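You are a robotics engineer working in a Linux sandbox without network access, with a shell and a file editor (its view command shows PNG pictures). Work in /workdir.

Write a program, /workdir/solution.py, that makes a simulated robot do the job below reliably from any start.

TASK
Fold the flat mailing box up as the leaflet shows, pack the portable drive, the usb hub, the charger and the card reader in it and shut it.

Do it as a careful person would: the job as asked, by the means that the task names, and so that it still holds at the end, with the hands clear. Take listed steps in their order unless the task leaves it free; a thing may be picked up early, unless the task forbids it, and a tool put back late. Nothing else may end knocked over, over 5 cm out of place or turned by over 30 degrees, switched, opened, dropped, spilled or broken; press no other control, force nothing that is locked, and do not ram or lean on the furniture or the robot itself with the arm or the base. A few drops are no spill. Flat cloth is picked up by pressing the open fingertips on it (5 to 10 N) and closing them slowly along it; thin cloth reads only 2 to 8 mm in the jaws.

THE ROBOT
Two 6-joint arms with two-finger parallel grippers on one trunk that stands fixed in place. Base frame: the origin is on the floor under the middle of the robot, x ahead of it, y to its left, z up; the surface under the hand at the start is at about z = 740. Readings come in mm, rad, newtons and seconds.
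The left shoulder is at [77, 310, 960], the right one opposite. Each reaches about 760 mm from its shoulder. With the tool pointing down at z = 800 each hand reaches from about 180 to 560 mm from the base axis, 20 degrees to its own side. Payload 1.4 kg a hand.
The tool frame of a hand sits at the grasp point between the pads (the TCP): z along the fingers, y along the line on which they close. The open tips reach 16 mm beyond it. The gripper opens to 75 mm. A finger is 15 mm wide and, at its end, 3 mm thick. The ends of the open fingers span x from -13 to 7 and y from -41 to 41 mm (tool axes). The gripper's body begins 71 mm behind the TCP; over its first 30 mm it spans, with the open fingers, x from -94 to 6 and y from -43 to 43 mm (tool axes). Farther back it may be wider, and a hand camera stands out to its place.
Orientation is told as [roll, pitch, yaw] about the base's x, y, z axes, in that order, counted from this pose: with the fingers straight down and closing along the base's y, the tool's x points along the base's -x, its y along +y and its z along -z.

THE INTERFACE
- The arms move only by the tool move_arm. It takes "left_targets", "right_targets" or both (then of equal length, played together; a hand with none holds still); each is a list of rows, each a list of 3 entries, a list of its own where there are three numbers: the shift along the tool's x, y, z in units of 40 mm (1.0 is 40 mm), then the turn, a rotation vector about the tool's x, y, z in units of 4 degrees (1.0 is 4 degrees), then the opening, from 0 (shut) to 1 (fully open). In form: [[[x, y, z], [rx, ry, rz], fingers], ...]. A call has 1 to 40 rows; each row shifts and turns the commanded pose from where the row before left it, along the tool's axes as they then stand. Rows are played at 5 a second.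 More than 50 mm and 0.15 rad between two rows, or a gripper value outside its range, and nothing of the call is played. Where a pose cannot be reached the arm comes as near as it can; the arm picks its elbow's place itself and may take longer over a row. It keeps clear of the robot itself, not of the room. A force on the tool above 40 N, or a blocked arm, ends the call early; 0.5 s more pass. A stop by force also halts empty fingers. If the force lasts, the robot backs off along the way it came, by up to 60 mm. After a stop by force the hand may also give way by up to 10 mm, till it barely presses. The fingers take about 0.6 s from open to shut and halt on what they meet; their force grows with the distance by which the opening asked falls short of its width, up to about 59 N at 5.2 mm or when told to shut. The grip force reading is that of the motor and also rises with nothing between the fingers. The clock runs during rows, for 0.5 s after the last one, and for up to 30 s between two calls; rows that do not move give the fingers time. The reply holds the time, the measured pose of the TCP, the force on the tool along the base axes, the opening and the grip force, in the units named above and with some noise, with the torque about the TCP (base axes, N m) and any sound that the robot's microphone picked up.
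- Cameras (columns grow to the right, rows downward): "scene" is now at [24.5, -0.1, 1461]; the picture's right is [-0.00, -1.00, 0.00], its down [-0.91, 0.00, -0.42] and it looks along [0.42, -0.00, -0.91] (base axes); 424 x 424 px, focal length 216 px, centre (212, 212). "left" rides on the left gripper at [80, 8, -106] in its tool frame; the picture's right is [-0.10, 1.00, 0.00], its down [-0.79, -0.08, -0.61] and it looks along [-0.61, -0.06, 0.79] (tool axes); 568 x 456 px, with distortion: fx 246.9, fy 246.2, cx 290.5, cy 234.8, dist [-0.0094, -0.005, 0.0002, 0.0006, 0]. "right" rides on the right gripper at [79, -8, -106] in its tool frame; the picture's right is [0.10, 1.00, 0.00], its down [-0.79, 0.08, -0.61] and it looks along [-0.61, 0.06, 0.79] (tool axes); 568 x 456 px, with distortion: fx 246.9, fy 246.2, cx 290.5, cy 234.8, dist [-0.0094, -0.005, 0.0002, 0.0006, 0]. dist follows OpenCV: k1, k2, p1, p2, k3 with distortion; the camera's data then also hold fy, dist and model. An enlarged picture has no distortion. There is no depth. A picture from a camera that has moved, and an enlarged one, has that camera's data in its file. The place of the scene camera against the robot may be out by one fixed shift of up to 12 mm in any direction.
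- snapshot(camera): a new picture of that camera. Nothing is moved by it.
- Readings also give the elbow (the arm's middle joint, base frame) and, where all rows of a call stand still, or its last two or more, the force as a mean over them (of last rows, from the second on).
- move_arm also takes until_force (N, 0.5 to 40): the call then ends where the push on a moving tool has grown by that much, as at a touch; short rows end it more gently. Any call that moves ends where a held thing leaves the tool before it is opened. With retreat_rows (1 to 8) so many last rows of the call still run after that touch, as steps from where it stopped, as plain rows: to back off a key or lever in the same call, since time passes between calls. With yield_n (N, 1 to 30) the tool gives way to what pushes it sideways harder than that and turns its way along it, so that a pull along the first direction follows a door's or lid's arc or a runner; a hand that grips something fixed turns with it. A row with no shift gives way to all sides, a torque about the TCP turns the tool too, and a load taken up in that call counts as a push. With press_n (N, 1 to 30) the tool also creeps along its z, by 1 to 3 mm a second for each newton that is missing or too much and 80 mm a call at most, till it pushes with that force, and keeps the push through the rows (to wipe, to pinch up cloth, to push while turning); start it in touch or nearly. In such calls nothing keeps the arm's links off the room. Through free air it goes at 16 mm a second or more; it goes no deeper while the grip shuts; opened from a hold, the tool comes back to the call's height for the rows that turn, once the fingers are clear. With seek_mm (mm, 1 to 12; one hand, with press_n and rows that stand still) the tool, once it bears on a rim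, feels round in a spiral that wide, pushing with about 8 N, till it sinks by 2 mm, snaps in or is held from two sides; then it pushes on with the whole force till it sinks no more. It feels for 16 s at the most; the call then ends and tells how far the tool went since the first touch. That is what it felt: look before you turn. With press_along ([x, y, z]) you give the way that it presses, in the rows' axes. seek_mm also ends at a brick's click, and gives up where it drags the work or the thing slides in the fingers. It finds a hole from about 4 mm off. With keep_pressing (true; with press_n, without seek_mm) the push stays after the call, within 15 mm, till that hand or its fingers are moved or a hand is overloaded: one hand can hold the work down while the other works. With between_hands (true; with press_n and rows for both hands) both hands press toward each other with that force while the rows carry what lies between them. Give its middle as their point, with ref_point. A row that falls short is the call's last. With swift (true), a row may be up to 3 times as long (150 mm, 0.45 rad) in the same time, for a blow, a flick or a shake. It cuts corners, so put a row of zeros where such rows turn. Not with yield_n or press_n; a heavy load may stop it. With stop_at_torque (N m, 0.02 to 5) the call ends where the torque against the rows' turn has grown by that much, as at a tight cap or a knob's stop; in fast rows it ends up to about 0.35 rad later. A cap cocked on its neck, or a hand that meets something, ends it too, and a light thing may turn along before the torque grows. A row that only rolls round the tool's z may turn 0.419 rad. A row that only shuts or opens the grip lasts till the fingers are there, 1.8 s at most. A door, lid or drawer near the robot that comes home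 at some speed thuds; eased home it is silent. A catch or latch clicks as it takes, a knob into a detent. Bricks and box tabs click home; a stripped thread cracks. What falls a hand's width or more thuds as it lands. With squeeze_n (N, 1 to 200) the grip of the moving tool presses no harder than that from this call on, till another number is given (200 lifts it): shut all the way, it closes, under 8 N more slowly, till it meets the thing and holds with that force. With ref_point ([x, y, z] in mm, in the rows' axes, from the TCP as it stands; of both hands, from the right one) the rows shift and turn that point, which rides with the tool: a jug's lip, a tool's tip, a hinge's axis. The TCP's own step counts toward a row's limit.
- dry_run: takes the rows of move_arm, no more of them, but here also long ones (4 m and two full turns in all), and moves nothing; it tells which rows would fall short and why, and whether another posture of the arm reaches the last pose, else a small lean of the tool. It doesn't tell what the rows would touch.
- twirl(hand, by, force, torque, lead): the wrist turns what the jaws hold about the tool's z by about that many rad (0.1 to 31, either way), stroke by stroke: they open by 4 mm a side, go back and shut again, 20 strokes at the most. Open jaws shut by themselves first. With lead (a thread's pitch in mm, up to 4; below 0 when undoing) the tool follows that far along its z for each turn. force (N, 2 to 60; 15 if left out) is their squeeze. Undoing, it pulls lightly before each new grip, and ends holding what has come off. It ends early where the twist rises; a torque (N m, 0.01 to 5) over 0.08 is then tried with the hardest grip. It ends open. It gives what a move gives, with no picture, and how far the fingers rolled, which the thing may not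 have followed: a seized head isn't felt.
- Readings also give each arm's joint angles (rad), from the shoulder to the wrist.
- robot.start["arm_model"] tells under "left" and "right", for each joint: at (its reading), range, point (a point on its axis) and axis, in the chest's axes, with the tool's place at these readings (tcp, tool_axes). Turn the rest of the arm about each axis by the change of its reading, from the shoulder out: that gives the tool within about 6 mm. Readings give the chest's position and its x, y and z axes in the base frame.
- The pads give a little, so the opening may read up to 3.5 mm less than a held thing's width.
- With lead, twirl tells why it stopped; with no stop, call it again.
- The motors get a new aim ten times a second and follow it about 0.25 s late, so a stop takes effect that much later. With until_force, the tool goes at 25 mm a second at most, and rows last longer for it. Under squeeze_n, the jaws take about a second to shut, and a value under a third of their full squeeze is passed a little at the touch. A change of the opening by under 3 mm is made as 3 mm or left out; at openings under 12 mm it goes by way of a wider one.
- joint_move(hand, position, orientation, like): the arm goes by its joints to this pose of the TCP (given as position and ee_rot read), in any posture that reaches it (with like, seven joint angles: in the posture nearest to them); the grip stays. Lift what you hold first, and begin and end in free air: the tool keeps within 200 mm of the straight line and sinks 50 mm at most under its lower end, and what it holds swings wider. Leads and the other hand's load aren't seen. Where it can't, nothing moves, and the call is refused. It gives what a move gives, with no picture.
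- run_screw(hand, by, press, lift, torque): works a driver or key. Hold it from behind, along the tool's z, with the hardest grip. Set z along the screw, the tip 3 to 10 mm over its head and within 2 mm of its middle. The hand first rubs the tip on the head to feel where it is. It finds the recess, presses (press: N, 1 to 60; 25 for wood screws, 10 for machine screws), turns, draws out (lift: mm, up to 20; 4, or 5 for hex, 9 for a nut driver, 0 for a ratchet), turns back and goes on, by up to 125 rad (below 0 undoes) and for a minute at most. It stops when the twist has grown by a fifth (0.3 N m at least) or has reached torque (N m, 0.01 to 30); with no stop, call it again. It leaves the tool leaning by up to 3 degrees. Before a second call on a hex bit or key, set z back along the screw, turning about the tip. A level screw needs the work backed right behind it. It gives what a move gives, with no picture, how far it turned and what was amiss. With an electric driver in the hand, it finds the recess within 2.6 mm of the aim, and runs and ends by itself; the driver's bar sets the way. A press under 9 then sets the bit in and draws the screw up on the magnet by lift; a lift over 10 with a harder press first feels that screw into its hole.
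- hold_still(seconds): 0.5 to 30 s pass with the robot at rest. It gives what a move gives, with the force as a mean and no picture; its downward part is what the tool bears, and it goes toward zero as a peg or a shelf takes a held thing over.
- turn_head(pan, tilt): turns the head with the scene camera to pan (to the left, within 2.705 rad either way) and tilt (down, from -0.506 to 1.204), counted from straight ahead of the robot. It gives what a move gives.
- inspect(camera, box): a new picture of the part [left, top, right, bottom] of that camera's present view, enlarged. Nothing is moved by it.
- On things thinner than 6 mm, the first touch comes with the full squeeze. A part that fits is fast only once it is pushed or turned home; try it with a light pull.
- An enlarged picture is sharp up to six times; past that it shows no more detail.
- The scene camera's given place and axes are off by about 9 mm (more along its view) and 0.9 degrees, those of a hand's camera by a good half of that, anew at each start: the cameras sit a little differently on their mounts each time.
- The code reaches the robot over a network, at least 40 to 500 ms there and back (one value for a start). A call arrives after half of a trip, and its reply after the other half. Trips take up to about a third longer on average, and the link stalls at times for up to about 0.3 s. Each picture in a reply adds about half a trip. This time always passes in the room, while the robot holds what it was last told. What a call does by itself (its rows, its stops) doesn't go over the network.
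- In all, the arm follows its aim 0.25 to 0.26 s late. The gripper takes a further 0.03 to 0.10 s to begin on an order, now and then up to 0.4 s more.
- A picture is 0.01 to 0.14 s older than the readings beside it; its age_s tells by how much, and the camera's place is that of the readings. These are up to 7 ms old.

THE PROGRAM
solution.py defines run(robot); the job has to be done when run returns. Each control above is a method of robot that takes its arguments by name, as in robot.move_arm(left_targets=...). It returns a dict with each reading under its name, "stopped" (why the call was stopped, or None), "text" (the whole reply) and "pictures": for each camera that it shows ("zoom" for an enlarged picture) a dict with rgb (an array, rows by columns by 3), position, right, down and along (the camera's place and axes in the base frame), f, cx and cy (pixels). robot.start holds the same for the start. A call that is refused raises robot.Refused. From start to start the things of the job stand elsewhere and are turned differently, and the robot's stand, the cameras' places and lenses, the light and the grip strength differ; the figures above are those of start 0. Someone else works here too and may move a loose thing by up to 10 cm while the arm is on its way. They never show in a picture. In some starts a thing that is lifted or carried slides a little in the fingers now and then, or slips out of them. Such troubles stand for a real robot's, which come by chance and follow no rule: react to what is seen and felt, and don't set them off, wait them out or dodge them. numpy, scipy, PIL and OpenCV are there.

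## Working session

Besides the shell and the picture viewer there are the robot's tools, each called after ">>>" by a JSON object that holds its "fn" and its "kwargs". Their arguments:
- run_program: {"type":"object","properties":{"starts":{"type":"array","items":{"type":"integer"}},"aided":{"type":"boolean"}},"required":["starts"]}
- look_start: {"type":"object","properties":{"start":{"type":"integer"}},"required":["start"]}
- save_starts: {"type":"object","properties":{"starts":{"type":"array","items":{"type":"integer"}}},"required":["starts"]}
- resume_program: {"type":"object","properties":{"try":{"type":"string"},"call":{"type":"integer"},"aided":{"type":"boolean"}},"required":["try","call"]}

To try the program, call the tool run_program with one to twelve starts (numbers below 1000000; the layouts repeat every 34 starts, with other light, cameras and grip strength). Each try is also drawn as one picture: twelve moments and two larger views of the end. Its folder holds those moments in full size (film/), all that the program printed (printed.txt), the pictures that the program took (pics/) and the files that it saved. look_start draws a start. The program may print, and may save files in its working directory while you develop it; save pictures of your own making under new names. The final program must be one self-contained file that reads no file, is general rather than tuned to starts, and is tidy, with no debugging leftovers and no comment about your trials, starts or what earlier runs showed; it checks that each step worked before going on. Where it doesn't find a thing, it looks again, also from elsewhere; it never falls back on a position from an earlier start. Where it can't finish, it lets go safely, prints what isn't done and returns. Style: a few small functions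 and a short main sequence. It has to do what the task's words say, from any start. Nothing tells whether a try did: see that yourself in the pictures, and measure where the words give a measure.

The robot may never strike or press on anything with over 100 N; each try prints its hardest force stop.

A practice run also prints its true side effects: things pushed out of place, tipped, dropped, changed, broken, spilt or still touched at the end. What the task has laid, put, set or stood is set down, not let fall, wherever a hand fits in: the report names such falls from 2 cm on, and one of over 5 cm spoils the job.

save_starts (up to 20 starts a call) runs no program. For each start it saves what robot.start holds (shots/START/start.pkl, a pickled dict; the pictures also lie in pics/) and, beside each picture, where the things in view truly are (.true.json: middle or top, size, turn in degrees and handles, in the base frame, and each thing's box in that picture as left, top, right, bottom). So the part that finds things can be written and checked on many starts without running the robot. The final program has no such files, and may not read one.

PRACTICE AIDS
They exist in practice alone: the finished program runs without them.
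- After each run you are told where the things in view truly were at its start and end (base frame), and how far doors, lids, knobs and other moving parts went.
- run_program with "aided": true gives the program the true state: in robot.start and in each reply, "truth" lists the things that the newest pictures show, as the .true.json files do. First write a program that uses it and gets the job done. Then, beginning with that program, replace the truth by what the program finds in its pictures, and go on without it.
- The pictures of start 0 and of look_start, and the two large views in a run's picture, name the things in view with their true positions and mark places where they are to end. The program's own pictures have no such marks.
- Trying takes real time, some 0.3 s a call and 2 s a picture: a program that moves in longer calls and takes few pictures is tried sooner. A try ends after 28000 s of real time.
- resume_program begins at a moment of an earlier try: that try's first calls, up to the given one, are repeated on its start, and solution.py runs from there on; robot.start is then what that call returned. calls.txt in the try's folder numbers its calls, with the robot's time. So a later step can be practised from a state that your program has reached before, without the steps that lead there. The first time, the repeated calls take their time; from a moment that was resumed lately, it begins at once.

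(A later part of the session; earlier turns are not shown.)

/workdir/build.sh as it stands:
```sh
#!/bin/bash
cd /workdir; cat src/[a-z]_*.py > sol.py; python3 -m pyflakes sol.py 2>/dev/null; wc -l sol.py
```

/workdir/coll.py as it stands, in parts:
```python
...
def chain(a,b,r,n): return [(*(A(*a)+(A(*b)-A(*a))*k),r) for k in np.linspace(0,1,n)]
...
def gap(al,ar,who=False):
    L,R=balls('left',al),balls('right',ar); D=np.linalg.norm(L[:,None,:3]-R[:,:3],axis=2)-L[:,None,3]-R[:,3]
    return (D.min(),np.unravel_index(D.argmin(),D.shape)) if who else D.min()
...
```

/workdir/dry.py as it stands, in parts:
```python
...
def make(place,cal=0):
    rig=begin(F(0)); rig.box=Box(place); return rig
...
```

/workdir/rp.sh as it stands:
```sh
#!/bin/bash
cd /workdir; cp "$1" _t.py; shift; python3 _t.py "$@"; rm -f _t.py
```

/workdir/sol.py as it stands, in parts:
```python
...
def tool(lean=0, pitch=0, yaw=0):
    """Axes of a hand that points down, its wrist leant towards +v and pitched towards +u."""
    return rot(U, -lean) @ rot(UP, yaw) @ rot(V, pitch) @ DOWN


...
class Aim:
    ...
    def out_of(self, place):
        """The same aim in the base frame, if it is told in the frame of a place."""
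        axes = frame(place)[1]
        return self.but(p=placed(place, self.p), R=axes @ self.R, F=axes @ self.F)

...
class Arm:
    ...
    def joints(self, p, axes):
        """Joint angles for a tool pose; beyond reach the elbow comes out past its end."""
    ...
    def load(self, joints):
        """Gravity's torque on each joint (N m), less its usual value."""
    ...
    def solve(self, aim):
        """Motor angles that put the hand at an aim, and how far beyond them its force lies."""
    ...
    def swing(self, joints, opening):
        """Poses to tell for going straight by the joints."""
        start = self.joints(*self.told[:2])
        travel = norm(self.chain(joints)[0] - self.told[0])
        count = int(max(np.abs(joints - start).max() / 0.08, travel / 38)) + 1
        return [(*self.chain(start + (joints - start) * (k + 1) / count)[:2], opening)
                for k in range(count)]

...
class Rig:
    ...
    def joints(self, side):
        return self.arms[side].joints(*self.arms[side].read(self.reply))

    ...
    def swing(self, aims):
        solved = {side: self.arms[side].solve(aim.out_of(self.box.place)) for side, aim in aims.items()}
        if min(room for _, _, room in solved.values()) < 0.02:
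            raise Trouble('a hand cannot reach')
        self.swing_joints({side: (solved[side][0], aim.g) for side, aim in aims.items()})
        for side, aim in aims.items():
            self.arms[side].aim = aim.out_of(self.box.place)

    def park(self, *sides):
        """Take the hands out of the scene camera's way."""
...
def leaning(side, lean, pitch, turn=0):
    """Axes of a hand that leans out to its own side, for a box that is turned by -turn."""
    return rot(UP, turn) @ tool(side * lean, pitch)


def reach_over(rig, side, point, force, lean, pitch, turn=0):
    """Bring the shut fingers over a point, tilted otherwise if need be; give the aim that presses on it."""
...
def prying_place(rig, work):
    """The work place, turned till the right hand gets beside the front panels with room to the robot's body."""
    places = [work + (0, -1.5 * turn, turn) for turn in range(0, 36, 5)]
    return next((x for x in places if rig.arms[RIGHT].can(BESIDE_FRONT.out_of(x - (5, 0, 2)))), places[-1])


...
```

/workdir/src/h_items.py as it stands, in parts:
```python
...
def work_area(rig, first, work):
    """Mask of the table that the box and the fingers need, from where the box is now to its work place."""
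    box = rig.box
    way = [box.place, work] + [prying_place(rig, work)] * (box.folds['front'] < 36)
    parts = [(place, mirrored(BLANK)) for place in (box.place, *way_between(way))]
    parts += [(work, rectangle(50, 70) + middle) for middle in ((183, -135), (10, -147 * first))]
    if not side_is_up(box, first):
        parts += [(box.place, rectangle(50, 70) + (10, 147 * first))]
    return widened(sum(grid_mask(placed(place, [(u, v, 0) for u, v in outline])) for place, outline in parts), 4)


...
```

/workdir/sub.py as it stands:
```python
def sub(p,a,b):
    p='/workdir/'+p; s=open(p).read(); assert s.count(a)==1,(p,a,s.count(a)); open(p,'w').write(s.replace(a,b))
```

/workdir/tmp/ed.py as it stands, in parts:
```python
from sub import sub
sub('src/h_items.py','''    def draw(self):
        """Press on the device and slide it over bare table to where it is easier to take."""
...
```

>>> {"fn": "run_program", "kwargs": {"starts": [3,5,2,7], "aided": true}}

```text
start 3: the program ran to its end; ended at 757 s after 436 calls; force stops 0; side effects: none; picture: runs/084_start3/film.png
truly, at the start (base frame, mm): flat mailing box middle [348.0, 3.0, 741.0], turned -66.0 degrees; portable drive middle [285.0, 271.0, 748.0], turned -176.0 degrees; flat mailing box inside top [350.0, 4.0, 743.0], turned -66.0 degrees; usb hub middle [583.0, 273.0, 749.0], turned -127.0 degrees; charger middle [342.0, -235.0, 750.0], turned 131.0 degrees; card reader middle [574.0, -212.0, 748.0], turned 97.0 degrees; flat mailing box left back ear middle [383.0, 154.0, 741.0], turned to 0.0 degrees (shut 90.0, open 0.0); flat mailing box right front ear middle [311.0, -150.0, 741.0], turned to -0.0 degrees (shut 90.0, open 0.0); flat mailing box right side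 middle [399.0, -110.0, 741.0], turned to 0.0 degrees (shut 90.0, open 0.0); flat mailing box left side middle [297.0, 116.0, 741.0], turned to 0.0 degrees (shut 90.0, open 0.0); flat mailing box left lid wing middle [472.0, 183.0, 741.0], turned to 0.0 degrees (shut 90.0, open 0.0); flat mailing box back wall middle [434.0, 41.0, 741.0], turned to -0.0 degrees (shut 90.0, open 0.0); flat mailing box right back ear middle [484.0, -72.0, 741.0], turned to 0.0 degrees (shut 90.0, open 0.0); flat mailing box front wall middle [262.0, -36.0, 741.0], turned to -0.0 degrees (shut 90.0, open 0.0); flat mailing box wall top middle [239.0, -46.0, 741.0], turned to -0.0 degrees (shut 90.0, open 0.0); flat mailing box left front ear middle [209.0, 77.0, 741.0], turned to -0.0 degrees (shut 90.0, open 0.0)
truly, at the end (base frame, mm): flat mailing box middle [346.0, 30.0, 741.0], turned -90.0 degrees; portable drive middle [285.0, 271.0, 748.0], turned -176.0 degrees; flat mailing box inside top [348.0, 30.0, 743.0], turned -90.0 degrees; usb hub middle [583.0, 273.0, 749.0], turned -127.0 degrees; charger middle [342.0, -235.0, 750.0], turned 131.0 degrees; card reader middle [574.0, -212.0, 748.0], turned 97.0 degrees; air bulb middle [245.0, 485.0, 784.0], turned -90.0 degrees; key brush middle [245.0, 545.0, 781.0], turned -90.0 degrees; purple cloth middle [446.0, 396.0, 760.0], its own corners [[392.0, 322.0, 742.0], [460.0, 369.0, 741.0], [571.0, 391.0, 741.0], [341.0, 477.0, 741.0]], 31% lying open; lens pen middle [245.0, 605.0, 773.0], turned -90.0 degrees; flat mailing box left side middle [345.0, 135.0, 764.0], turned to 81.4 degrees (shut 90.0, open 0.0); flat mailing box left front ear middle [273.0, 107.0, 768.0], turned to 80.2 degrees (shut 90.0, open 0.0); supply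 tester middle [170.0, -660.0, 751.0], turned -176.0 degrees; flat mailing box left back ear middle [413.0, 110.0, 767.0], turned to 90.7 degrees (shut 90.0, open 0.0); flat mailing box right side middle [347.0, -76.0, 764.0], turned to 79.2 degrees (shut 90.0, open 0.0); flat mailing box right front ear middle [270.0, -49.0, 769.0], turned to 72.1 degrees (shut 90.0, open 0.0)
truly, parts that move: flat mailing box left back ear turns from 90 (shut) to 0 (open) degrees: 0 at the start, -43.8 to 172 on the way, 90.7 at the end; flat mailing box right front ear turns from 90 (shut) to 0 (open) degrees: -0 at the start, -30.6 to 155.7 on the way, 72.1 at the end; flat mailing box right side turns from 90 (shut) to 0 (open) degrees: 0 at the start, 0 to 148.2 on the way, 79.2 at the end; flat mailing box left side turns from 90 (shut) to 0 (open) degrees: 0 at the start, 0 to 151.9 on the way, 81.4 at the end; flat mailing box left lid wing turns from 90 (shut) to 0 (open) degrees: 0 at the start, 0 to 0.3 on the way, 0.3 at the end; flat mailing box back wall turns from 90 (shut) to 0 (open) degrees: -0 at the start, -0.2 to 0.3 on the way, 0 at the end; flat mailing box right back ear turns from 90 (shut) to 0 (open) degrees: 0 at the start, -30.6 to 172 on the way, 91.2 at the end; flat mailing box front wall turns from 90 (shut) to 0 (open) degrees: -0 at the start, -0 to 104.2 on the way, 17.7 at the end
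work 1 [351.  25.   0.]
   TROUBLE in play: a pose was out of reach
rolling the inner wall over: a pose was out of reach
   TROUBLE in play: a pose was out of reach
rolling the inner wall over: the right hand is not where it should be
rolling the inner wall over: the right hand is not where it should be
   TROUBLE in play: a pose was out of reach
rolling the inner wall over: a pose was out of reach
ENDED GiveUp('rolling the inner wall over') [('plan', 6), ('fold_tray', 1708), ('ensure', 1681)]
end t=757 calls=436 real=1121 cpu=53

start 5: the program ran to its end; ended at 707 s after 389 calls; force stops 0; side effects: none; picture: runs/084_start5/film.png
truly, at the start (base frame, mm): flat mailing box middle [388.0, -51.0, 741.0], turned -98.0 degrees; portable drive middle [416.0, 201.0, 748.0], turned -176.0 degrees; flat mailing box inside top [389.0, -51.0, 743.0], turned -98.0 degrees; usb hub middle [665.0, 155.0, 749.0], turned -63.0 degrees; charger middle [440.0, -249.0, 750.0], turned 108.0 degrees; card reader middle [304.0, -256.0, 748.0], turned 10.0 degrees; flat mailing box left front ear middle [308.0, 85.0, 741.0], turned to -0.0 degrees (shut 90.0, open 0.0); flat mailing box left side middle [404.0, 72.0, 741.0], turned to 0.0 degrees (shut 90.0, open 0.0); flat mailing box right side middle [371.0, -174.0, 741.0], turned to 0.0 degrees (shut 90.0, open 0.0); flat mailing box right front ear middle [276.0, -161.0, 741.0], turned to -0.0 degrees (shut 90.0, open 0.0); flat mailing box front wall middle [294.0, -39.0, 741.0], turned to -0.0 degrees (shut 90.0, open 0.0); flat mailing box wall top middle [269.0, -35.0, 741.0], turned to -0.0 degrees (shut 90.0, open 0.0); flat mailing box inner wall middle [243.0, -32.0, 741.0], turned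 to -0.0 degrees (shut 90.0, open 0.0); flat mailing box right back ear middle [464.0, -186.0, 741.0], turned to 0.0 degrees (shut 90.0, open 0.0); flat mailing box left back ear middle [497.0, 60.0, 741.0], turned to 0.0 degrees (shut 90.0, open 0.0); flat mailing box back wall middle [481.0, -63.0, 741.0], turned to -0.0 degrees (shut 90.0, open 0.0)
truly, at the end (base frame, mm): flat mailing box middle [383.0, -30.0, 742.0], turned -89.0 degrees; portable drive middle [416.0, 201.0, 748.0], turned -176.0 degrees; flat mailing box inside top [384.0, -30.0, 743.0], turned -89.0 degrees; usb hub middle [551.0, 186.0, 749.0], turned -63.0 degrees; charger middle [440.0, -249.0, 750.0], turned 108.0 degrees; card reader middle [304.0, -256.0, 748.0], turned 10.0 degrees; air bulb middle [295.0, 435.0, 784.0], turned -90.0 degrees; key brush middle [295.0, 495.0, 781.0], turned -90.0 degrees; lens pen middle [295.0, 555.0, 773.0], turned -90.0 degrees; purple cloth middle [496.0, 346.0, 760.0], its own corners [[442.0, 272.0, 742.0], [510.0, 319.0, 741.0], [621.0, 341.0, 741.0], [391.0, 427.0, 741.0]], 31% lying open; flat mailing box right side middle [384.0, -132.0, 764.0], turned to 89.4 degrees (shut 90.0, open 0.0); supply tester middle [220.0, -710.0, 751.0], turned -176.0 degrees; kit tray middle [476.0, 590.0, 753.0], turned -90.0 degrees; flat mailing box left side middle [382.0, 72.0, 764.0], turned to 89.4 degrees (shut 90.0, open 0.0); flat mailing box right back ear middle [451.0, -106.0, 764.0], turned to 92.2 degrees (shut 90.0, open 0.0); wide supply plug middle [76.0, -706.0, 745.0], turned 165.0 degrees
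truly, parts that move: flat mailing box left front ear turns from 90 (shut) to 0 (open) degrees: -0 at the start, -25.4 to 155.7 on the way, 89.6 at the end; flat mailing box left side turns from 90 (shut) to 0 (open) degrees: 0 at the start, 0 to 146.2 on the way, 89.4 at the end; flat mailing box right side turns from 90 (shut) to 0 (open) degrees: 0 at the start, 0 to 151.9 on the way, 89.4 at the end; flat mailing box right front ear turns from 90 (shut) to 0 (open) degrees: -0 at the start, -43.3 to 153.7 on the way, 89.6 at the end; flat mailing box front wall turns from 90 (shut) to 0 (open) degrees: -0 at the start, -0 to 99.7 on the way, 89.4 at the end; flat mailing box wall top turns from 90 (shut) to 0 (open) degrees: -0 at the start, -0 to 97.9 on the way, 90.7 at the end; flat mailing box inner wall turns from 90 (shut) to 0 (open) degrees: -0 at the start, -0 to 112.1 on the way, 88.4 at the end; flat mailing box right back ear turns from 90 (shut) to 0 (open) degrees: 0 at the start, -43.2 to 172.1 on the way, 92.2 at the end
work -1 [391. -50.   0.]
376 roll_front:1245 r[-71 -66 8] lag[3 -4 -1] F[-1 0 10] o9.1 IW=99 WT=82 @384,-28,1 tilt1  heard: click, click
ENDED TypeError("can't multiply sequence by non-int of type 'numpy.bool'") [('plan', 6), ('fold_tray', 1709), ('clear_way', 1508), ('work_area', 1476)]
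end t=703 calls=389 real=1037 cpu=52

start 2: the program ran to its end; ended at 828 s after 434 calls; force stops 0; side effects: none; picture: runs/084_start2/film.png
truly, at the start (base frame, mm): flat mailing box middle [443.0, -112.0, 741.0], turned -82.0 degrees; portable drive middle [369.0, 210.0, 748.0], turned 43.0 degrees; flat mailing box inside top [445.0, -112.0, 743.0], turned -82.0 degrees; usb hub middle [612.0, 113.0, 749.0], turned 172.0 degrees; charger middle [606.0, -281.0, 750.0], turned -168.0 degrees; card reader middle [329.0, -325.0, 748.0], turned 160.0 degrees; flat mailing box right front ear middle [363.0, -248.0, 741.0], turned to -0.0 degrees (shut 90.0, open 0.0); flat mailing box wall top middle [324.0, -128.0, 741.0], turned to -0.0 degrees (shut 90.0, open 0.0); flat mailing box front wall middle [350.0, -124.0, 741.0], turned to -0.0 degrees (shut 90.0, open 0.0); flat mailing box inner wall middle [299.0, -131.0, 741.0], turned to 0.0 degrees (shut 90.0, open 0.0); flat mailing box right side middle [459.0, -235.0, 741.0], turned to 0.0 degrees (shut 90.0, open 0.0); flat mailing box left front ear middle [331.0, -2.0, 741.0], turned to -0.0 degrees (shut 90.0, open 0.0); flat mailing box left side middle [427.0, 11.0, 741.0], turned to 0.0 degrees (shut 90.0, open 0.0); flat mailing box right back ear middle [552.0, -223.0, 741.0], turned to 0.0 degrees (shut 90.0, open 0.0); flat mailing box back wall middle [537.0, -100.0, 741.0], turned to -0.0 degrees (shut 90.0, open 0.0); flat mailing box left back ear middle [520.0, 23.0, 741.0], turned to 0.0 degrees (shut 90.0, open 0.0)
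truly, at the end (base frame, mm): flat mailing box middle [389.0, -48.0, 742.0], turned -89.0 degrees; portable drive middle [369.0, 210.0, 748.0], turned 43.0 degrees; flat mailing box inside top [390.0, -48.0, 743.0], turned -89.0 degrees; usb hub middle [504.0, 178.0, 749.0], turned 172.0 degrees; charger middle [497.0, -347.0, 750.0], turned -168.0 degrees; card reader middle [329.0, -325.0, 748.0], turned 160.0 degrees; key brush middle [295.0, 445.0, 781.0], turned -90.0 degrees; air bulb middle [295.0, 385.0, 784.0], turned -90.0 degrees; lens pen middle [295.0, 505.0, 773.0], turned -90.0 degrees; purple cloth middle [496.0, 296.0, 760.0], its own corners [[442.0, 222.0, 742.0], [510.0, 269.0, 741.0], [621.0, 291.0, 741.0], [391.0, 377.0, 741.0]], 31% lying open; flat mailing box right side middle [390.0, -150.0, 764.0], turned to 89.4 degrees (shut 90.0, open 0.0); kit tray middle [476.0, 540.0, 753.0], turned -90.0 degrees; flat mailing box wall top middle [320.0, -49.0, 786.0], turned to 90.8 degrees (shut 90.0, open 0.0); flat mailing box right back ear middle [457.0, -123.0, 764.0], turned to 93.6 degrees (shut 90.0, open 0.0); flat mailing box front wall middle [317.0, -49.0, 764.0], turned to 89.4 degrees (shut 90.0, open 0.0); flat mailing box left side middle [387.0, 54.0, 764.0], turned to 89.4 degrees (shut 90.0, open 0.0)
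truly, parts that move: flat mailing box right front ear turns from 90 (shut) to 0 (open) degrees: -0 at the start, -34.9 to 153.7 on the way, 89.6 at the end; flat mailing box wall top turns from 90 (shut) to 0 (open) degrees: -0 at the start, -0.2 to 95 on the way, 90.8 at the end; flat mailing box front wall turns from 90 (shut) to 0 (open) degrees: -0 at the start, -0 to 100.3 on the way, 89.4 at the end; flat mailing box inner wall turns from 90 (shut) to 0 (open) degrees: 0 at the start, -0.9 to 111.6 on the way, 88.3 at the end; flat mailing box right side turns from 90 (shut) to 0 (open) degrees: 0 at the start, 0 to 149.4 on the way, 89.4 at the end; flat mailing box left front ear turns from 90 (shut) to 0 (open) degrees: -0 at the start, -35.2 to 157.4 on the way, 89.6 at the end; flat mailing box left side turns from 90 (shut) to 0 (open) degrees: 0 at the start, 0 to 149.4 on the way, 89.4 at the end; flat mailing box right back ear turns from 90 (shut) to 0 (open) degrees: 0 at the start, -34.8 to 172 on the way, 93.6 at the end
work -1 [391. -50.   0.]
421 roll_front:1245 r[-69 -69 5] lag[0 -1 2] F[2 2 13] o8.8 WT=82 IW=98 @390,-46,1 tilt1  heard: click, click
ENDED TypeError("can't multiply sequence by non-int of type 'numpy.bool'") [('plan', 6), ('fold_tray', 1709), ('clear_way', 1508), ('work_area', 1476)]
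end t=823 calls=434 real=1194 cpu=60

start 7: the program ran to its end; ended at 705 s after 416 calls; force stops 1, the hardest at 40 N; side effects: none; picture: runs/084_start7/film.png
truly, at the start (base frame, mm): flat mailing box middle [451.0, -150.0, 741.0], turned -85.0 degrees; portable drive middle [338.0, 90.0, 748.0], turned 36.0 degrees; flat mailing box inside top [453.0, -150.0, 743.0], turned -85.0 degrees; usb hub middle [635.0, 104.0, 749.0], turned 156.0 degrees; charger middle [346.0, -340.0, 750.0], turned 169.0 degrees; card reader middle [501.0, -372.0, 748.0], turned -123.0 degrees; flat mailing box left front ear middle [344.0, -35.0, 741.0], turned to -0.0 degrees (shut 90.0, open 0.0); flat mailing box right front ear middle [365.0, -282.0, 741.0], turned to -0.0 degrees (shut 90.0, open 0.0); flat mailing box inner wall middle [306.0, -163.0, 741.0], turned to 0.0 degrees (shut 90.0, open 0.0); flat mailing box wall top middle [331.0, -161.0, 741.0], turned to -0.0 degrees (shut 90.0, open 0.0); flat mailing box front wall middle [357.0, -158.0, 741.0], turned to -0.0 degrees (shut 90.0, open 0.0); flat mailing box left side middle [440.0, -27.0, 741.0], turned to 0.0 degrees (shut 90.0, open 0.0); flat mailing box right side middle [462.0, -274.0, 741.0], turned to 0.0 degrees (shut 90.0, open 0.0); flat mailing box left back ear middle [534.0, -19.0, 741.0], turned to 0.0 degrees (shut 90.0, open 0.0); flat mailing box right back ear middle [555.0, -266.0, 741.0], turned to 0.0 degrees (shut 90.0, open 0.0); flat mailing box back wall middle [545.0, -142.0, 741.0], turned to -0.0 degrees (shut 90.0, open 0.0)
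truly, at the end (base frame, mm): flat mailing box middle [393.0, -52.0, 742.0], turned -89.0 degrees; portable drive middle [338.0, 192.0, 748.0], turned 36.0 degrees; flat mailing box inside top [395.0, -52.0, 743.0], turned -89.0 degrees; usb hub middle [573.0, 170.0, 749.0], turned 156.0 degrees; charger middle [346.0, -340.0, 750.0], turned 169.0 degrees; card reader middle [501.0, -372.0, 748.0], turned -123.0 degrees; key brush middle [295.0, 395.0, 781.0], turned -90.0 degrees; lens pen middle [295.0, 455.0, 773.0], turned -90.0 degrees; air bulb middle [295.0, 335.0, 784.0], turned -90.0 degrees; flat mailing box right side middle [394.0, -154.0, 764.0], turned to 89.4 degrees (shut 90.0, open 0.0); purple cloth middle [496.0, 246.0, 760.0], its own corners [[442.0, 172.0, 742.0], [510.0, 219.0, 741.0], [621.0, 241.0, 741.0], [391.0, 327.0, 741.0]], 31% lying open; kit tray middle [476.0, 490.0, 753.0], turned -90.0 degrees; flat mailing box wall top middle [324.0, -53.0, 787.0], turned to 90.5 degrees (shut 90.0, open 0.0); flat mailing box right back ear middle [462.0, -127.0, 764.0], turned to 90.8 degrees (shut 90.0, open 0.0); flat mailing box front wall middle [321.0, -53.0, 764.0], turned to 89.4 degrees (shut 90.0, open 0.0); flat mailing box left side middle [391.0, 50.0, 764.0], turned to 89.4 degrees (shut 90.0, open 0.0)
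truly, parts that move: flat mailing box left front ear turns from 90 (shut) to 0 (open) degrees: -0 at the start, -29.1 to 154.7 on the way, 89.6 at the end; flat mailing box right front ear turns from 90 (shut) to 0 (open) degrees: -0 at the start, -36.1 to 153.2 on the way, 89.6 at the end; flat mailing box inner wall turns from 90 (shut) to 0 (open) degrees: 0 at the start, -0.1 to 112.3 on the way, 88.6 at the end; flat mailing box wall top turns from 90 (shut) to 0 (open) degrees: -0 at the start, -0.1 to 98.6 on the way, 90.5 at the end; flat mailing box front wall turns from 90 (shut) to 0 (open) degrees: -0 at the start, -0 to 101.7 on the way, 89.4 at the end; flat mailing box left side turns from 90 (shut) to 0 (open) degrees: 0 at the start, 0 to 147.7 on the way, 89.4 at the end; flat mailing box right side turns from 90 (shut) to 0 (open) degrees: 0 at the start, 0 to 149.7 on the way, 89.4 at the end; flat mailing box left back ear turns from 90 (shut) to 0 (open) degrees: 0 at the start, -29 to 172.1 on the way, 91.3 at the end
work -1 [391. -50.   0.]
   TROUBLE in play: stopped in row 4 (left hand): the force on the tool passed its limit at 40 N (the readings are from after the stop); the commanded pose is now the measured one
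folding the front wall up: stopped in row 4 (left hand): the force on the tool passed its limit at 40 N (the readings are from after the stop); the commanded pose is now the measured one
403 roll_front:1245 r[-69 -67 7] lag[0 -3 0] F[0 0 10] o9.0 IW=96 WT=84 @394,-50,1 tilt1  heard: click, click
ENDED TypeError("can't multiply sequence by non-int of type 'numpy.bool'") [('plan', 6), ('fold_tray', 1709), ('clear_way', 1508), ('work_area', 1476)]
end t=702 calls=416 real=1043 cpu=56
```

```bash
cd /workdir && python3 - <<'EOF'
from sub import sub
sub('src/h_items.py',"    way = [box.place, work] + [prying_place(rig, work)] * (box.folds['front'] < 36)\n","    way = [box.place, work] if box.folds['front'] > 36 else [box.place, work, prying_place(rig, work)]\n")
EOF
./build.sh; grep -n "raise_front\|LOOK" runs/084_start3/trace.txt | tail -32 | cut -c1-200; echo; awk '/roll_front|roll_inner|lead_inner|squeeze_d|TROUBLE|let_go|hold_down/' runs/084_start3/trace.txt | awk '$1>290 || /TROUBLE/' | head -70 | cut -c1-330
```

```text
1737 sol.py
5:141 t185 LOOK q0.76 [354.    0.2  23.8] true-[-6.   2.8  0.2]  0.2s
27:167 t233 LOOK q0.78 [340.    3.3  23.6] true-[ 8.  -1.3  0.4] LS=82(81) LFE=-33(-32) LBE=-32(-32) 1.1s
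37:180 t251 LOOK q0.85 [353.8  26.8   0.3] true-[ 8.2 -1.8  0.7]  0.3s
54:201 t297 LOOK q0.85 [354.   27.5   0.6] true-[ 8.  -1.5  0.4] RS=79(79) RFE=-18(-17) RBE=-16(nan) 1.0s
79:233 t372 LOOK q0.86 [353.8  26.    0.8] true-[ 8.2 -2.   0.2] LFE=82(81) LBE=89(92) LS=78(76) 0.7s
100:260 t444 LOOK q0.81 [352.5  25.2   0.6] true-[ 8.5 -0.2  0.4] RFE=82(81) RBE=88(nan) RS=76(75) 1.1s
106:268 t458 LOOK q0.79 [351.   -9.   24.7] true-[7.  0.  0.3] FW=-4(nan) 0.5s
111:275 raise_front:1166 r[-149 -90 0] lag[-2 -7 0] F[0 -11 5] l[1 39 -3] lag[-1 -6 6] F[1 5 25]  
112:276 raise_front:1167 r[-155 -82 18] lag[4 -15 -4] F[-1 -8 -3] FW=10 IW=2 WT=3 @355,-8,22 
113:277 raise_front:1169 r[-129 -48 47] lag[-16 -49 -13] F[1 0 -1] WT=1 FW=-0 
114:278 raise_front:1173 r[-153 -114 21] lag[5 -1 2] F[0 0 -1] l[-3 46 -5] lag[3 -13 8] F[1 0 24]  
117:282 t488 LOOK q0.77 [346.8  -9.5  21.9] true-[ 8.2 -0.5  0.1] FW=-2(nan) 0.9s
122:289 raise_front:1166 r[-149 -91 0] lag[-3 -6 0] F[-1 -11 3] l[-2 40 -3] lag[2 -7 6] F[0 5 26]  
123:290 raise_front:1167 r[-152 -84 17] lag[2 -13 -3] F[-2 -7 -4] FW=11 @352,-9,20 
124:291 raise_front:1169 r[-125 -51 49] lag[-20 -46 -15] F[1 0 0] FW=2 
125:292 raise_front:1173 r[-154 -116 22] lag[5 1 1] F[1 0 0] l[-6 46 -5] lag[6 -13 8] F[1 0 24]  
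128:296 t518 LOOK q0.76 [344.  -10.   19.5] true-[8.  0.  0.5] FW=-1(nan) 1.0s
134:304 t532 LOOK q0.79 [351.  -11.5  24.8] true-[ 7.  -0.5  0.2] FW=-0(nan) 0.6s
139:311 raise_front:1166 r[-150 -90 0] lag[-1 -7 0] F[0 -11 5] l[-3 39 -3] lag[3 -6 6] F[0 5 25]  
140:312 raise_front:1167 r[-153 -83 18] lag[3 -14 -4] F[-1 -9 -3] FW=15 IW=-0 @355,-11,22 
141:313 raise_front:1169 r[-147 -82 35] lag[3 -15 -1] F[-3 -8 -3] FW=28 IW=2 WT=3 
142:314 raise_front:1169 r[-131 -81 54] lag[-2 -16 -3] F[-3 -8 -2] FW=48 
143:315 raise_front:1169 r[-113 -81 66] lag[-3 -16 0] F[-4 -8 -1] LS=80 LFE=84 FW=66 @354,-10,21 
144:316 raise_front:1169 r[-86 -82 73] lag[-10 -15 3] F[-2 -8 -1] RFE=89 LFE=89 FW=87 
145:317 raise_front:1169 r[-68 -83 78] lag[-8 -14 2] F[-4 -8 -1] RFE=95 LFE=97 FW=92 WT=6 IW=4 
146:318 raise_front:1173 r[-125 -115 62] lag[3 0 1] F[1 1 0] l[-8 47 -5] lag[8 -14 8] F[0 0 24] LFE=81 RFE=81 FW=46 WT=1 IW=1 
149:322 t568 LOOK q0.86 [346.2 -10.2  21.1] true-[ 7.8 -0.8 -0.1] FW=46(nan) 0.4s
155:330 t582 LOOK q0.83 [350.2  25.8   0.4] true-[ 8.8 -0.8  0.6]  0.2s
214:391 t666 LOOK q0.65 [340.   32.5   0.1] true-[ 8.  -1.5 -0.1] FW=64(nan) 0.9s
227:408 t699 LOOK q0.79 [337.8  32.8  -0.1] true-[ 8.2 -1.8  0.1] FW=46(nan) 0.9s
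241:426 t734 LOOK q0.80 [338.   32.2  -0. ] true-[ 9.  -2.2  0. ] FW=23(nan) 1.0s
249:436 t757 LOOK q0.80 [337.8  32.2  -0. ] true-[ 8.2 -2.2  0. ] FW=22(nan) 0.5s

306 hold_down:965 l[0 36 9] lag[0 -3 3] F[0 0 0]  
307 hold_down:966 l[-6 44 -5] lag[6 -11 8] F[1 -1 26]  
332 hold_down:965 l[41 12 10] lag[1 0 2] F[0 1 1]  
333 hold_down:966 l[35 18 -6] lag[7 -6 9] F[1 -1 23]  
336 roll_inner_wall:1215 r[-128 -73 75] lag[6 3 -2] F[-3 0 2] FW=53 
337 roll_inner_wall:1217 r[-68 -73 90] lag[-4 3 -1] F[-1 -1 0] o49.5 RFE=89 IW=4 WT=5 LS=79 FW=88 LFE=89 
338 lead_inner_wall:1203 r[-58 -73 81] lag[-2 3 1] F[-4 -2 3] o49.5 RFE=98 IW=6 WT=8 FW=92 LFE=102 
339 lead_inner_wall:1203 r[-51 -73 79] lag[0 3 0] F[-5 -2 4] o49.5 RFE=108 IW=10 WT=12 FW=95 LFE=119 
340 lead_inner_wall:1203 r[-43 -73 76] lag[-1 3 -2] F[-4 -1 3] o49.5 RFE=131 IW=12 WT=15 LS=72 FW=99 RS=73 LFE=129 
341 lead_inner_wall:1203 r[-38 -73 72] lag[-2 3 -3] F[-3 -2 6] o49.5 RFE=145 WT=18 FW=102 LS=70 LFE=138 
342 lead_inner_wall:1203 r[-34 -72 69] lag[-2 2 -6] F[-1 -1 6] o49.5 WT=24 RS=71 
343 lead_inner_wall:1203 r[-31 -72 65] lag[-4 2 -5] F[-2 0 6] o49.5 WT=32 RS=69 FW=104 LS=68 LFE=141 GAP31
344 lead_inner_wall:1203 r[-28 -71 57] lag[-5 1 -2] F[0 -1 5] o49.8 RFE=140 WT=46 LFE=138 GAP25
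345 lead_inner_wall:1203 r[-27 -71 55] lag[-5 1 -7] F[-1 1 9] o49.8 WT=48 LFE=140 GAP24
346 lead_inner_wall:1203 r[-27 -71 54] lag[-5 1 -8] F[-1 1 10] o49.8  GAP24
347 roll_inner_wall:1222 r[-89 -72 80] lag[0 2 2] F[0 1 0] o29.7 RFE=82 IW=2 WT=25 FW=67 LFE=81 
348 roll_inner_wall:1217 r[-44 -73 74] lag[-4 3 4] F[-2 -1 1] o49.5 RFE=106 IW=4 WT=32 FW=95 LFE=106 
349 lead_inner_wall:1203 r[-37 -72 67] lag[-2 2 1] F[-2 -1 4] o49.5 RFE=115 IW=7 WT=40 FW=97 LS=70 LFE=115 GAP34
350 lead_inner_wall:1203 r[-34 -72 62] lag[-1 2 -3] F[-3 -1 5] o49.5 RFE=121 IW=9 WT=46 LFE=121 GAP29
351 lead_inner_wall:1203 r[-33 -72 60] lag[0 2 -6] F[-2 0 7] o49.5 RFE=124 WT=48 RS=71 LFE=124 GAP27
352 lead_inner_wall:1203 r[-33 -71 58] lag[0 1 -6] F[-3 1 11] o49.5 RFE=127 WT=50 IW=11 LS=72 LFE=127 GAP26
353 lead_inner_wall:1203 r[-32 -71 56] lag[0 1 -6] F[-1 1 11] o49.5 WT=52 GAP25
354 lead_inner_wall:1203 r[-32 -71 55] lag[0 1 -7] F[-1 1 12] o49.5 RFE=130 RS=73 LFE=129 GAP24
355 roll_inner_wall:1222 r[-91 -70 81] lag[1 0 1] F[1 0 -1] o29.4 RFE=82 IW=2 WT=28 FW=64 LFE=81 
356 roll_inner_wall:1217 r[-45 -72 76] lag[-4 2 2] F[-2 -1 2] o50.4 RFE=101 IW=3 WT=35 FW=92 LFE=101 
357 lead_inner_wall:1203 r[-37 -71 68] lag[-3 1 1] F[-3 -1 3] o50.4 RFE=109 IW=6 WT=44 FW=95 LS=74 LFE=109 GAP35
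358 lead_inner_wall:1203 r[-34 -71 62] lag[0 1 -2] F[-3 0 5] o50.4 RFE=114 IW=9 WT=51 RS=76 LFE=114 GAP30
359 lead_inner_wall:1203 r[-34 -71 60] lag[1 1 -6] F[-1 1 7] o50.4 IW=11 LS=76 GAP28
360 lead_inner_wall:1203 r[-34 -71 58] lag[1 1 -6] F[-1 0 9] o50.4 RFE=117 WT=54 LFE=117 GAP26
361 lead_inner_wall:1203 r[-34 -71 56] lag[1 1 -6] F[-2 1 11] o50.4 WT=56 IW=13 RS=78 GAP25
362 lead_inner_wall:1203 r[-33 -70 55] lag[1 0 -7] F[-1 1 12] o50.4 RFE=119 WT=58 LS=78 LFE=119 GAP24
363 lead_inner_wall:1203 r[-34 -70 54] lag[2 0 -6] F[-2 1 15] o50.4  GAP23
364 lead_inner_wall:1203 r[-34 -70 53] lag[2 0 -6] F[-1 2 16] o50.4 WT=60 RS=79 GAP22
365 roll_inner_wall:1222 r[-89 -71 80] lag[0 1 2] F[0 1 0] o30.6 RFE=83 IW=2 WT=33 FW=64 LFE=83 
366 roll_inner_wall:1217 r[-43 -72 74] lag[-5 2 3] F[-2 -2 2] o50.4 RFE=97 IW=4 WT=41 FW=90 LFE=97 
367 lead_inner_wall:1203 r[-38 -72 69] lag[-1 2 -2] F[-3 -1 3] o50.1 RFE=99 IW=10 WT=43 LFE=99 GAP35
368 lead_inner_wall:1203 r[-37 -72 67] lag[1 2 -5] F[-3 -2 6] o50.1 IW=13 GAP33
369 lead_inner_wall:1203 r[-33 -71 60] lag[-1 1 -1] F[-2 0 6] o50.4 RFE=104 IW=11 WT=57 RS=82 FW=92 LS=82 LFE=104 GAP28
370 lead_inner_wall:1203 r[-33 -71 56] lag[1 1 -3] F[-1 0 9] o50.4 WT=60 IW=15 GAP25
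371 lead_inner_wall:1203 r[-33 -71 54] lag[1 1 -6] F[-2 0 9] o50.4 IW=17 GAP24
372 lead_inner_wall:1203 r[-33 -71 51] lag[1 1 -5] F[-2 1 8] o50.4 IW=24 RS=83 LS=83 GAP21
373 lead_inner_wall:1203 r[-34 -70 47] lag[2 0 -4] F[0 0 10] o50.4 IW=30 GAP18
374 lead_inner_wall:1203 r[-35 -69 46] lag[2 -1 -6] F[0 3 14] o50.4 IW=34 GAP17
375 lead_inner_wall:1203 r[-35 -69 44] lag[2 -1 -6] F[-1 1 15] o50.4 WT=58 IW=38 GAP15
376 lead_inner_wall:1203 r[-37 -68 42] lag[3 -2 -6] F[0 1 17] o50.4 WT=54 IW=46 RS=85 LS=85 GAP14
377 lead_inner_wall:1203 r[-50 -72 16] lag[16 2 18] F[3 0 4] o50.7 RFE=90 FW=88 WT=97 IW=55 RS=90 LS=90 LFE=90 GAP2
378 squeeze_double_wall:1227 r[-49 -73 5] lag[3 3 1] F[4 -1 4] o51.0 IW=61 GAP2
379 squeeze_double_wall:1229 r[-50 -73 6] lag[4 3 0] F[2 -1 2] o40.2 @357,26,0 GAP-0
380 squeeze_double_wall:1229 r[-51 -73 6] lag[5 3 0] F[2 0 1] o32.4  GAP0
381 squeeze_double_wall:1232 r[-68 -75 8] lag[7 5 -1] F[-2 0 1] o8.4 RS=88 FW=90 IW=112 WT=68 LS=88 GAP2
382 squeeze_double_wall:1232 r[-70 -73 8] lag[1 3 -1] F[1 2 1] o8.4  GAP1
383 squeeze_double_wall:1232 r[-70 -73 8] lag[1 3 -1] F[2 1 2] o8.4  GAP1
384 roll_front:1241 l[20 108 80] lag[2 2 0] F[1 0 0] @355,31,2 
   TROUBLE in play: a pose was out of reach
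   TROUBLE in play: a pose was out of reach
386 let_go:705 l[-68 73 69] lag[0 0 0] F[1 0 0]  GAP28 left hand out of reach, approached as far as the arm can: row 5 (row 5: the arm would meet the other arm; short by 25.0 mm and 0.0 rad)
388 let_go:705 r[-76 -76 122] lag[7 6 -115] F[0 0 0] o75.0 LFE=86 IW=63 LS=86 WT=52 FW=62 RFE=86 RS=86 @348,31,0 
393 hold_down:965 l[42 12 10] lag[0 0 2] F[-1 1 2]  
394 hold_down:966 l[36 18 -5] lag[6 -6 8] F[0 -1 22]  
397 roll_inner_wall:1215 r[-79 -70 84] lag[-5 0 0] F[-1 -1 1]  
398 roll_inner_wall:1217 r[-38 -69 74] lag[-10 -1 3] F[-1 -1 0] o49.5  
399 lead_inner_wall:1203 r[-31 -71 60] lag[-7 1 5] F[-1 -1 0] o49.5  GAP28
400 lead_inner_wall:1203 r[-36 -75 47] lag[4 5 5] F[0 0 2] o49.8 FW=59 GAP20
401 lead_inner_wall:1203 r[-52 -76 33] lag[19 6 6] F[-1 1 4] o49.8 RFE=78 IW=60 WT=55 FW=36 RS=80 LS=82 LFE=80 GAP13
402 lead_inner_wall:1203 r[-68 -80 10] lag[22 10 9] F[1 0 2] o49.5 FW=40 WT=53 GAP11
403 let_go:705 l[29 39 104] lag[13 -27 -101] F[0 0 -1]  
405 let_go:705 r[-69 -85 126] lag[24 15 -107] F[0 0 -2] o61.5 WT=51 FW=43 @346,31,0 
410 hold_down:965 l[41 12 10] lag[1 0 2] F[1 0 0]  
411 hold_down:966 l[36 16 -5] lag[6 -4 8] F[2 0 23]  
414 roll_inner_wall:1215 r[-93 -70 80] lag[-5 0 0] F[-1 -1 1]  
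```

```bash
cd /workdir && grep -B8 -A6 "TROUBLE" runs/084_start7/trace.txt | cut -c1-260
```

```text
312 lift_off:970 r[-148 -114 80] lag[-1 -1 0] F[-1 0 0]  
313 lift_off:970 l[-2 33 80] lag[2 0 0] F[1 0 0]  
315 t540 LOOK q0.76 [391.  -72.2  13.6] true-[ 5.  -1.8 -0.6] FW=-4(0) 0.6s
317 hold_down:965 l[-4 35 9] lag[4 -2 2] F[1 -1 1]  
318 hold_down:966 l[-7 40 -2] lag[7 -7 5] F[1 1 26]  
320 come_down:975 r[-151 -108 10] lag[-1 2 0] F[-1 -1 1]  
321 touch_table:981 r[-152 -107 -2] lag[0 6 2] F[0 -2 8]  
322 raise_front:1166 r[-150 -90 -1] lag[-2 -7 0] F[0 -13 6] l[-5 37 0] lag[5 -4 3] F[0 6 27]  
   TROUBLE in play: stopped in row 4 (left hand): the force on the tool passed its limit at 40 N (the readings are from after the stop); the commanded pose is now the measured one
323 raise_front:1167 r[-157 -97 0] lag[0 0 0] F[-1 1 -1] @395,-73,11  stopped in row 4 (left hand): the force on the tool passed its limit at 40 N (the readings are from after the stop); the commanded pose is now the measured one
folding the front wall up: stopped in row 4 (left hand): the force on the tool passed its limit at 40 N (the readings are from after the stop); the commanded pose is now the measured one
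324 let_go:705 l[-11 51 110] lag[2 -21 -102] F[0 0 0]  
326 let_go:705 r[-150 -98 118] lag[-7 1 -118] F[0 0 0] @395,-71,11 
329 t566 LOOK q0.76 [389.5 -69.5  11.2] true-[ 5.5 -1.5 -0.2] FW=-4(1) 0.7s
331 hold_down:965 l[0 36 10] lag[0 -3 1] F[0 0 0]  
```

```bash
cd /workdir && grep -A8 "^384 " runs/084_start3/trace.txt | cut -c1-420; cat coll.py; sed -n 383,390p runs/084_start3/calls.txt | cut -c1-200
```

```text
384 roll_front:1241 l[20 108 80] lag[2 2 0] F[1 0 0] @355,31,2 
   TROUBLE in play: a pose was out of reach
385 reach_over:959  GAP28 left hand out of reach, approached as far as the arm can: row 4 (row 4: the arm would meet the other arm; short by 7.0 mm and 0.0 rad)
rolling the inner wall over: a pose was out of reach
   TROUBLE in play: a pose was out of reach
386 let_go:705 l[-68 73 69] lag[0 0 0] F[1 0 0]  GAP28 left hand out of reach, approached as far as the arm can: row 5 (row 5: the arm would meet the other arm; short by 25.0 mm and 0.0 rad)
388 let_go:705 r[-76 -76 122] lag[7 6 -115] F[0 0 0] o75.0 LFE=86 IW=63 LS=86 WT=52 FW=62 RFE=86 RS=86 @348,31,0 
391 t666 LOOK q0.65 [340.   32.5   0.1] true-[ 8.  -1.5 -0.1] FW=64(nan) 0.9s
393 hold_down:965 l[42 12 10] lag[0 0 2] F[-1 1 2]  
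from cal import *
def chain(a,b,r,n): return [(*(A(*a)+(A(*b)-A(*a))*k),r) for k in np.linspace(0,1,n)]
HAND=np.array(chain((-44,0,-166),(-44,0,-105),36,4)+chain((-20,-25,-86),(-20,25,-86),24,3)+chain((-72,-25,-86),(-72,25,-86),24,3)+chain((0,0,-150),(70,0,-115),13,5)+[(82,0,-108,26)]+chain((0,0,10),(-30,0,-55),10,4))
def balls(h,a):
    p,R,pts,ax=fk(h,a,True)
    return np.r_[np.c_[p+HAND[:,:3]@R.T,HAND[:,3]],chain(pts[2],pts[3],42,8),chain(pts[3],pts[4],48,3)]
def gap(al,ar,who=False):
    L,R=balls('left',al),balls('right',ar); D=np.linalg.norm(L[:,None,:3]-R[:,:3],axis=2)-L[:,None,3]-R[:,3]
    return (D.min(),np.unravel_index(D.argmin(),D.shape)) if who else D.min()
if __name__=='__main__':
    import sys
    for run in sys.argv[1:]:
        log,ml=pickle.load(open(f'runs/{run}_start0/log.pkl','rb')); cur={}; out=[]
        for h in SIGN:
            if log: cur[h]=ik(h,*readpose(log[0]['read'],h))[0]
        for h,ac,am,F,T in ml:
            cur[h]=am
            if len(cur)==2: g,w=gap(cur['left'],cur['right'],True); out.append(f'{g:.0f}({w[0]},{w[1]})')
        print(run,' '.join(out))
383 652.2 s move_arm
384 654.9 s move_arm
385 656.3 s move_arm
386 657.9 s move_arm
387 658.7 s joint_move
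388 660.9 s move_arm
389 661.7 s joint_move
390 665.9 s move_arm
```

```bash
cd /workdir && cat > tmp/t.py <<'EOF'
from dry import *
import coll
VERBOSE[0]=0
for run,t0 in (('084_start3',582),('084_start5',640),('084_start2',760),('084_start7',640)):
    S=pickle.load(open(f'runs/{run}/rigs.pkl','rb')); k=max(k for k in S if k<t0+1); st=S[k]
    rig=make(vec(0,0,0)); rig.park()
    for h in HANDS: rig.arms[h].errors=st['arms'][h].errors
    rig.box=st['box']; print(run,k,rig.box.place)
    L,R=rig.arms[LEFT],rig.arms[RIGHT]
    jr=R.solve(Aim((-70,-72,7),tool(yaw=90)).out_of(rig.box.place))[0]
    rig.swing({LEFT:Aim((22,110,80),leaning(LEFT,27,0))}); j0=L.joints(*L.told[:2])
    a=reach_over(rig,LEFT,(-67,73,RIM+4),28,24,5); j1=L.joints(*L.told[:2]); print('  axes z',a.R[:,2]*100,'jr',jr*100,'j1',j1*100)
    p,ax=L.told[:2]
    for f in np.linspace(0,1,5):
        j=j0+(j1-j0)*f; print('  ',f,coll.gap(j,jr,True),L.chain(j)[2][3:5].ravel())
    print('   back',coll.gap(L.joints(p-50*ax[:,2],ax),jr,True),coll.gap(L.joints(p-25*ax[:,2],ax),jr,True),'right pts',R.chain(jr)[2][2:5].ravel(),R.chain(jr)[0])
print(len(coll.HAND))
EOF
./rp.sh tmp/t.py
```

```text
084_start3 581.7 [350.2  25.8   0.4]
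  axes z [ -8.7 -40.5 -91. ] jr [ 97.8  62.1 192.6  50.3  -2.1  61.7] j1 [-46.   28.8 222.7  43.9 -43.6  46.5]
   0.0 (np.float64(92.55281599746554), (np.int64(16), np.int64(7))) [ 394.7  221.4 1058.2  408.5  218.2  985.5]
   0.25 (np.float64(68.15166374530509), (np.int64(16), np.int64(7))) [ 376.5  206.3 1056.5  390.1  202.3  983.9]
   0.5 (np.float64(47.11268849393436), (np.int64(16), np.int64(7))) [ 357.5  193.  1054.7  370.7  188.3  982. ]
   0.75 (np.float64(32.41727659719906), (np.int64(16), np.int64(7))) [ 337.7  181.8 1052.5  350.5  176.3  979.8]
   1.0 (np.float64(26.65037638216178), (np.int64(16), np.int64(8))) [ 317.4  172.6 1050.1  329.8  166.4  977.4]
   back (np.float64(40.538678888027476), (np.int64(16), np.int64(7))) (np.float64(29.446372128949314), (np.int64(16), np.int64(8))) right pts [ 156.9 -155.9 1174.8  261.3   -0.8 1005.4  265.1    4.8  931.8] [277.6 -28.5 763.4]
084_start5 613.8 [389.5 -48.   -0.7]
  axes z [ -8.7 -40.5 -91. ] jr [ 70.   64.7 189.5  69.2   1.2  84.7] j1 [-57.5  48.6 194.   49.8 -38.7  58.7]
   0.0 (np.float64(94.87874845717548), (np.int64(16), np.int64(7))) [ 430.5  157.  1055.7  446.7  150.8  983.8]
   0.25 (np.float64(74.36091462354585), (np.int64(16), np.int64(7))) [ 412.2  142.7 1054.   427.8  135.8  982. ]
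   0.5 (np.float64(58.89503258767871), (np.int64(16), np.int64(7))) [ 393.1  130.1 1052.2  408.   122.5  980.1]
   0.75 (np.float64(50.585158701454006), (np.int64(16), np.int64(8))) [ 373.4  119.2 1050.2  387.5  111.   978. ]
   1.0 (np.float64(42.243704628640785), (np.int64(4), np.int64(30))) [ 353.1  110.1 1048.1  366.5  101.4  975.8]
   back (np.float64(60.35433118426255), (np.int64(16), np.int64(9))) (np.float64(49.21038463374788), (np.int64(16), np.int64(9))) right pts [ 197.1 -184.4 1170.7  340.7  -63.4 1002.3  335.5  -67.8  928.6] [ 321.5 -120.1  765.3]
084_start2 728.6 [389.8 -52.    0. ]
  axes z [ -8.7 -40.5 -91. ] jr [ 71.9  56.1 203.5  51.9   0.3  87.8] j1 [-57.7  52.1 188.3  52.1 -43.8  62.5]
   0.0 (np.float64(93.36084131315675), (np.int64(16), np.int64(7))) [ 437.6  153.2 1055.3  453.8  146.9  983.3]
   0.25 (np.float64(70.36700743671548), (np.int64(16), np.int64(7))) [ 419.9  138.3 1053.6  435.3  131.3  981.6]
   0.5 (np.float64(51.14290667345978), (np.int64(16), np.int64(7))) [ 401.3  125.  1051.8  416.   117.4  979.7]
   0.75 (np.float64(38.55187226202773), (np.int64(16), np.int64(7))) [ 382.   113.3 1049.9  396.   105.2  977.7]
   1.0 (np.float64(32.62366946486695), (np.int64(16), np.int64(8))) [ 362.1  103.4 1047.9  375.4   94.7  975.6]
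   back (np.float64(50.718033705239165), (np.int64(16), np.int64(8))) (np.float64(37.99256408770941), (np.int64(16), np.int64(8))) right pts [ 180.8 -194.2 1183.6  315.   -76.7 1005.2  316.4  -75.4  931.2] [ 320.5 -116.2  764.2]
084_start7 615.9 [392.  -52.2   0.2]
  axes z [ -8.7 -40.5 -91. ] jr [ 71.8  53.5 207.5  46.8   0.2  87.8] j1 [-59.   55.3 184.3  55.5 -40.   62.8]
   0.0 (np.float64(96.62478337557721), (np.int64(16), np.int64(7))) [ 442.8  143.2 1053.3  457.3  137.2  981. ]
   0.25 (np.float64(74.36311384860818), (np.int64(16), np.int64(7))) [ 424.9  128.6 1051.5  438.7  122.1  979.1]
   0.5 (np.float64(55.818813545137914), (np.int64(16), np.int64(7))) [ 406.1  115.7 1049.5  419.2  108.7  977. ]
   0.75 (np.float64(43.562415413463725), (np.int64(16), np.int64(7))) [ 386.6  104.4 1047.5  399.    97.   974.9]
   1.0 (np.float64(38.22725581643242), (np.int64(16), np.int64(8))) [ 366.6   94.8 1045.3  378.2   87.   972.6]
   back (np.float64(49.57688150400078), (np.int64(16), np.int64(8))) (np.float64(39.99956623084411), (np.int64(16), np.int64(8))) right pts [ 176.6 -198.2 1187.1  309.1  -82.5 1006.3  312.6  -79.4  932.5] [ 321.4 -116.1  764.7]
20
```

```bash
cd /workdir && grep -rhoa "[a-z]* hand out of reach.*" runs/*/trace.txt runs/*/printed.txt 2>/dev/null | cut -c1-330 | sort -u | shuf -n 16 --random-source=sol.py
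```

```text
left hand out of reach, approached as far as the arm can: row 4 (row 4: the arm would meet the other arm; short by 18.0 mm and 0.035 rad)
right hand out of reach, approached as far as the arm can: row 10 (row 10: the arm would meet the other arm; short by 8.0 mm and 0.0 rad)', 'the right forearm leant on something, up to 6 N', 'stops so far: 1, the hardest at 40 N']
left hand out of reach, approached as far as the arm can: row 4 (row 4: the arm would meet the other arm; short by 18.0 mm and 0.035 rad) the right forearm leant on something, up to 4 N
left hand out of reach, approached as far as the arm can: row 1 (row 1: the arm would meet the robot's body; short by 7.0 mm and 0.0 rad)"]
right hand out of reach, approached as far as the arm can: row 3 (row 3: joint 4 at its end (1 is at the shoulder); short by 27.0 mm and 0.122 rad)']
right hand out of reach, approached as far as the arm can: row 6 (row 6: joint 4 at its end (1 is at the shoulder); short by 31.0 mm and 0.07 rad)']
right hand out of reach, approached as far as the arm can: row 5 (row 5: the arm would meet the robot's body; short by 4.0 mm and 0.105 rad)"]
right hand out of reach, approached as far as the arm can: row 20 (row 20: the arm would meet the robot's body; short by 6.0 mm and 0.017 rad)
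left hand out of reach, approached as far as the arm can: row 6 (row 6: joint 4 at its end (1 is at the shoulder); short by 9.0 mm and 0.035 rad)']
right hand out of reach, approached as far as the arm can: row 4 (row 4: the arm would meet the robot's body; short by 3.0 mm and 0.035 rad)"]
right hand out of reach, approached as far as the arm can: row 1 (row 1: the arm would meet the robot's body; short by 5.0 mm and 0.017 rad)
right hand out of reach, approached as far as the arm can: row 1 (row 1: the arm would meet the robot's body; short by 10.0 mm and 0.0 rad)"]
left hand out of reach, approached as far as the arm can: row 12 (row 12: joint 4 at its end (1 is at the shoulder); short by 23.0 mm and 0.035 rad)']
right hand out of reach, approached as far as the arm can: row 5 (row 5: the arm would meet the other arm; short by 5.0 mm and 0.0 rad)']
right hand out of reach, approached as far as the arm can: row 1 (row 1: the arm would meet the robot's body; short by 4.0 mm and 0.017 rad)
right hand out of reach, approached as far as the arm can: row 1 (row 1: the arm would meet the robot's body; short by 4.0 mm and 0.0 rad)"]
```

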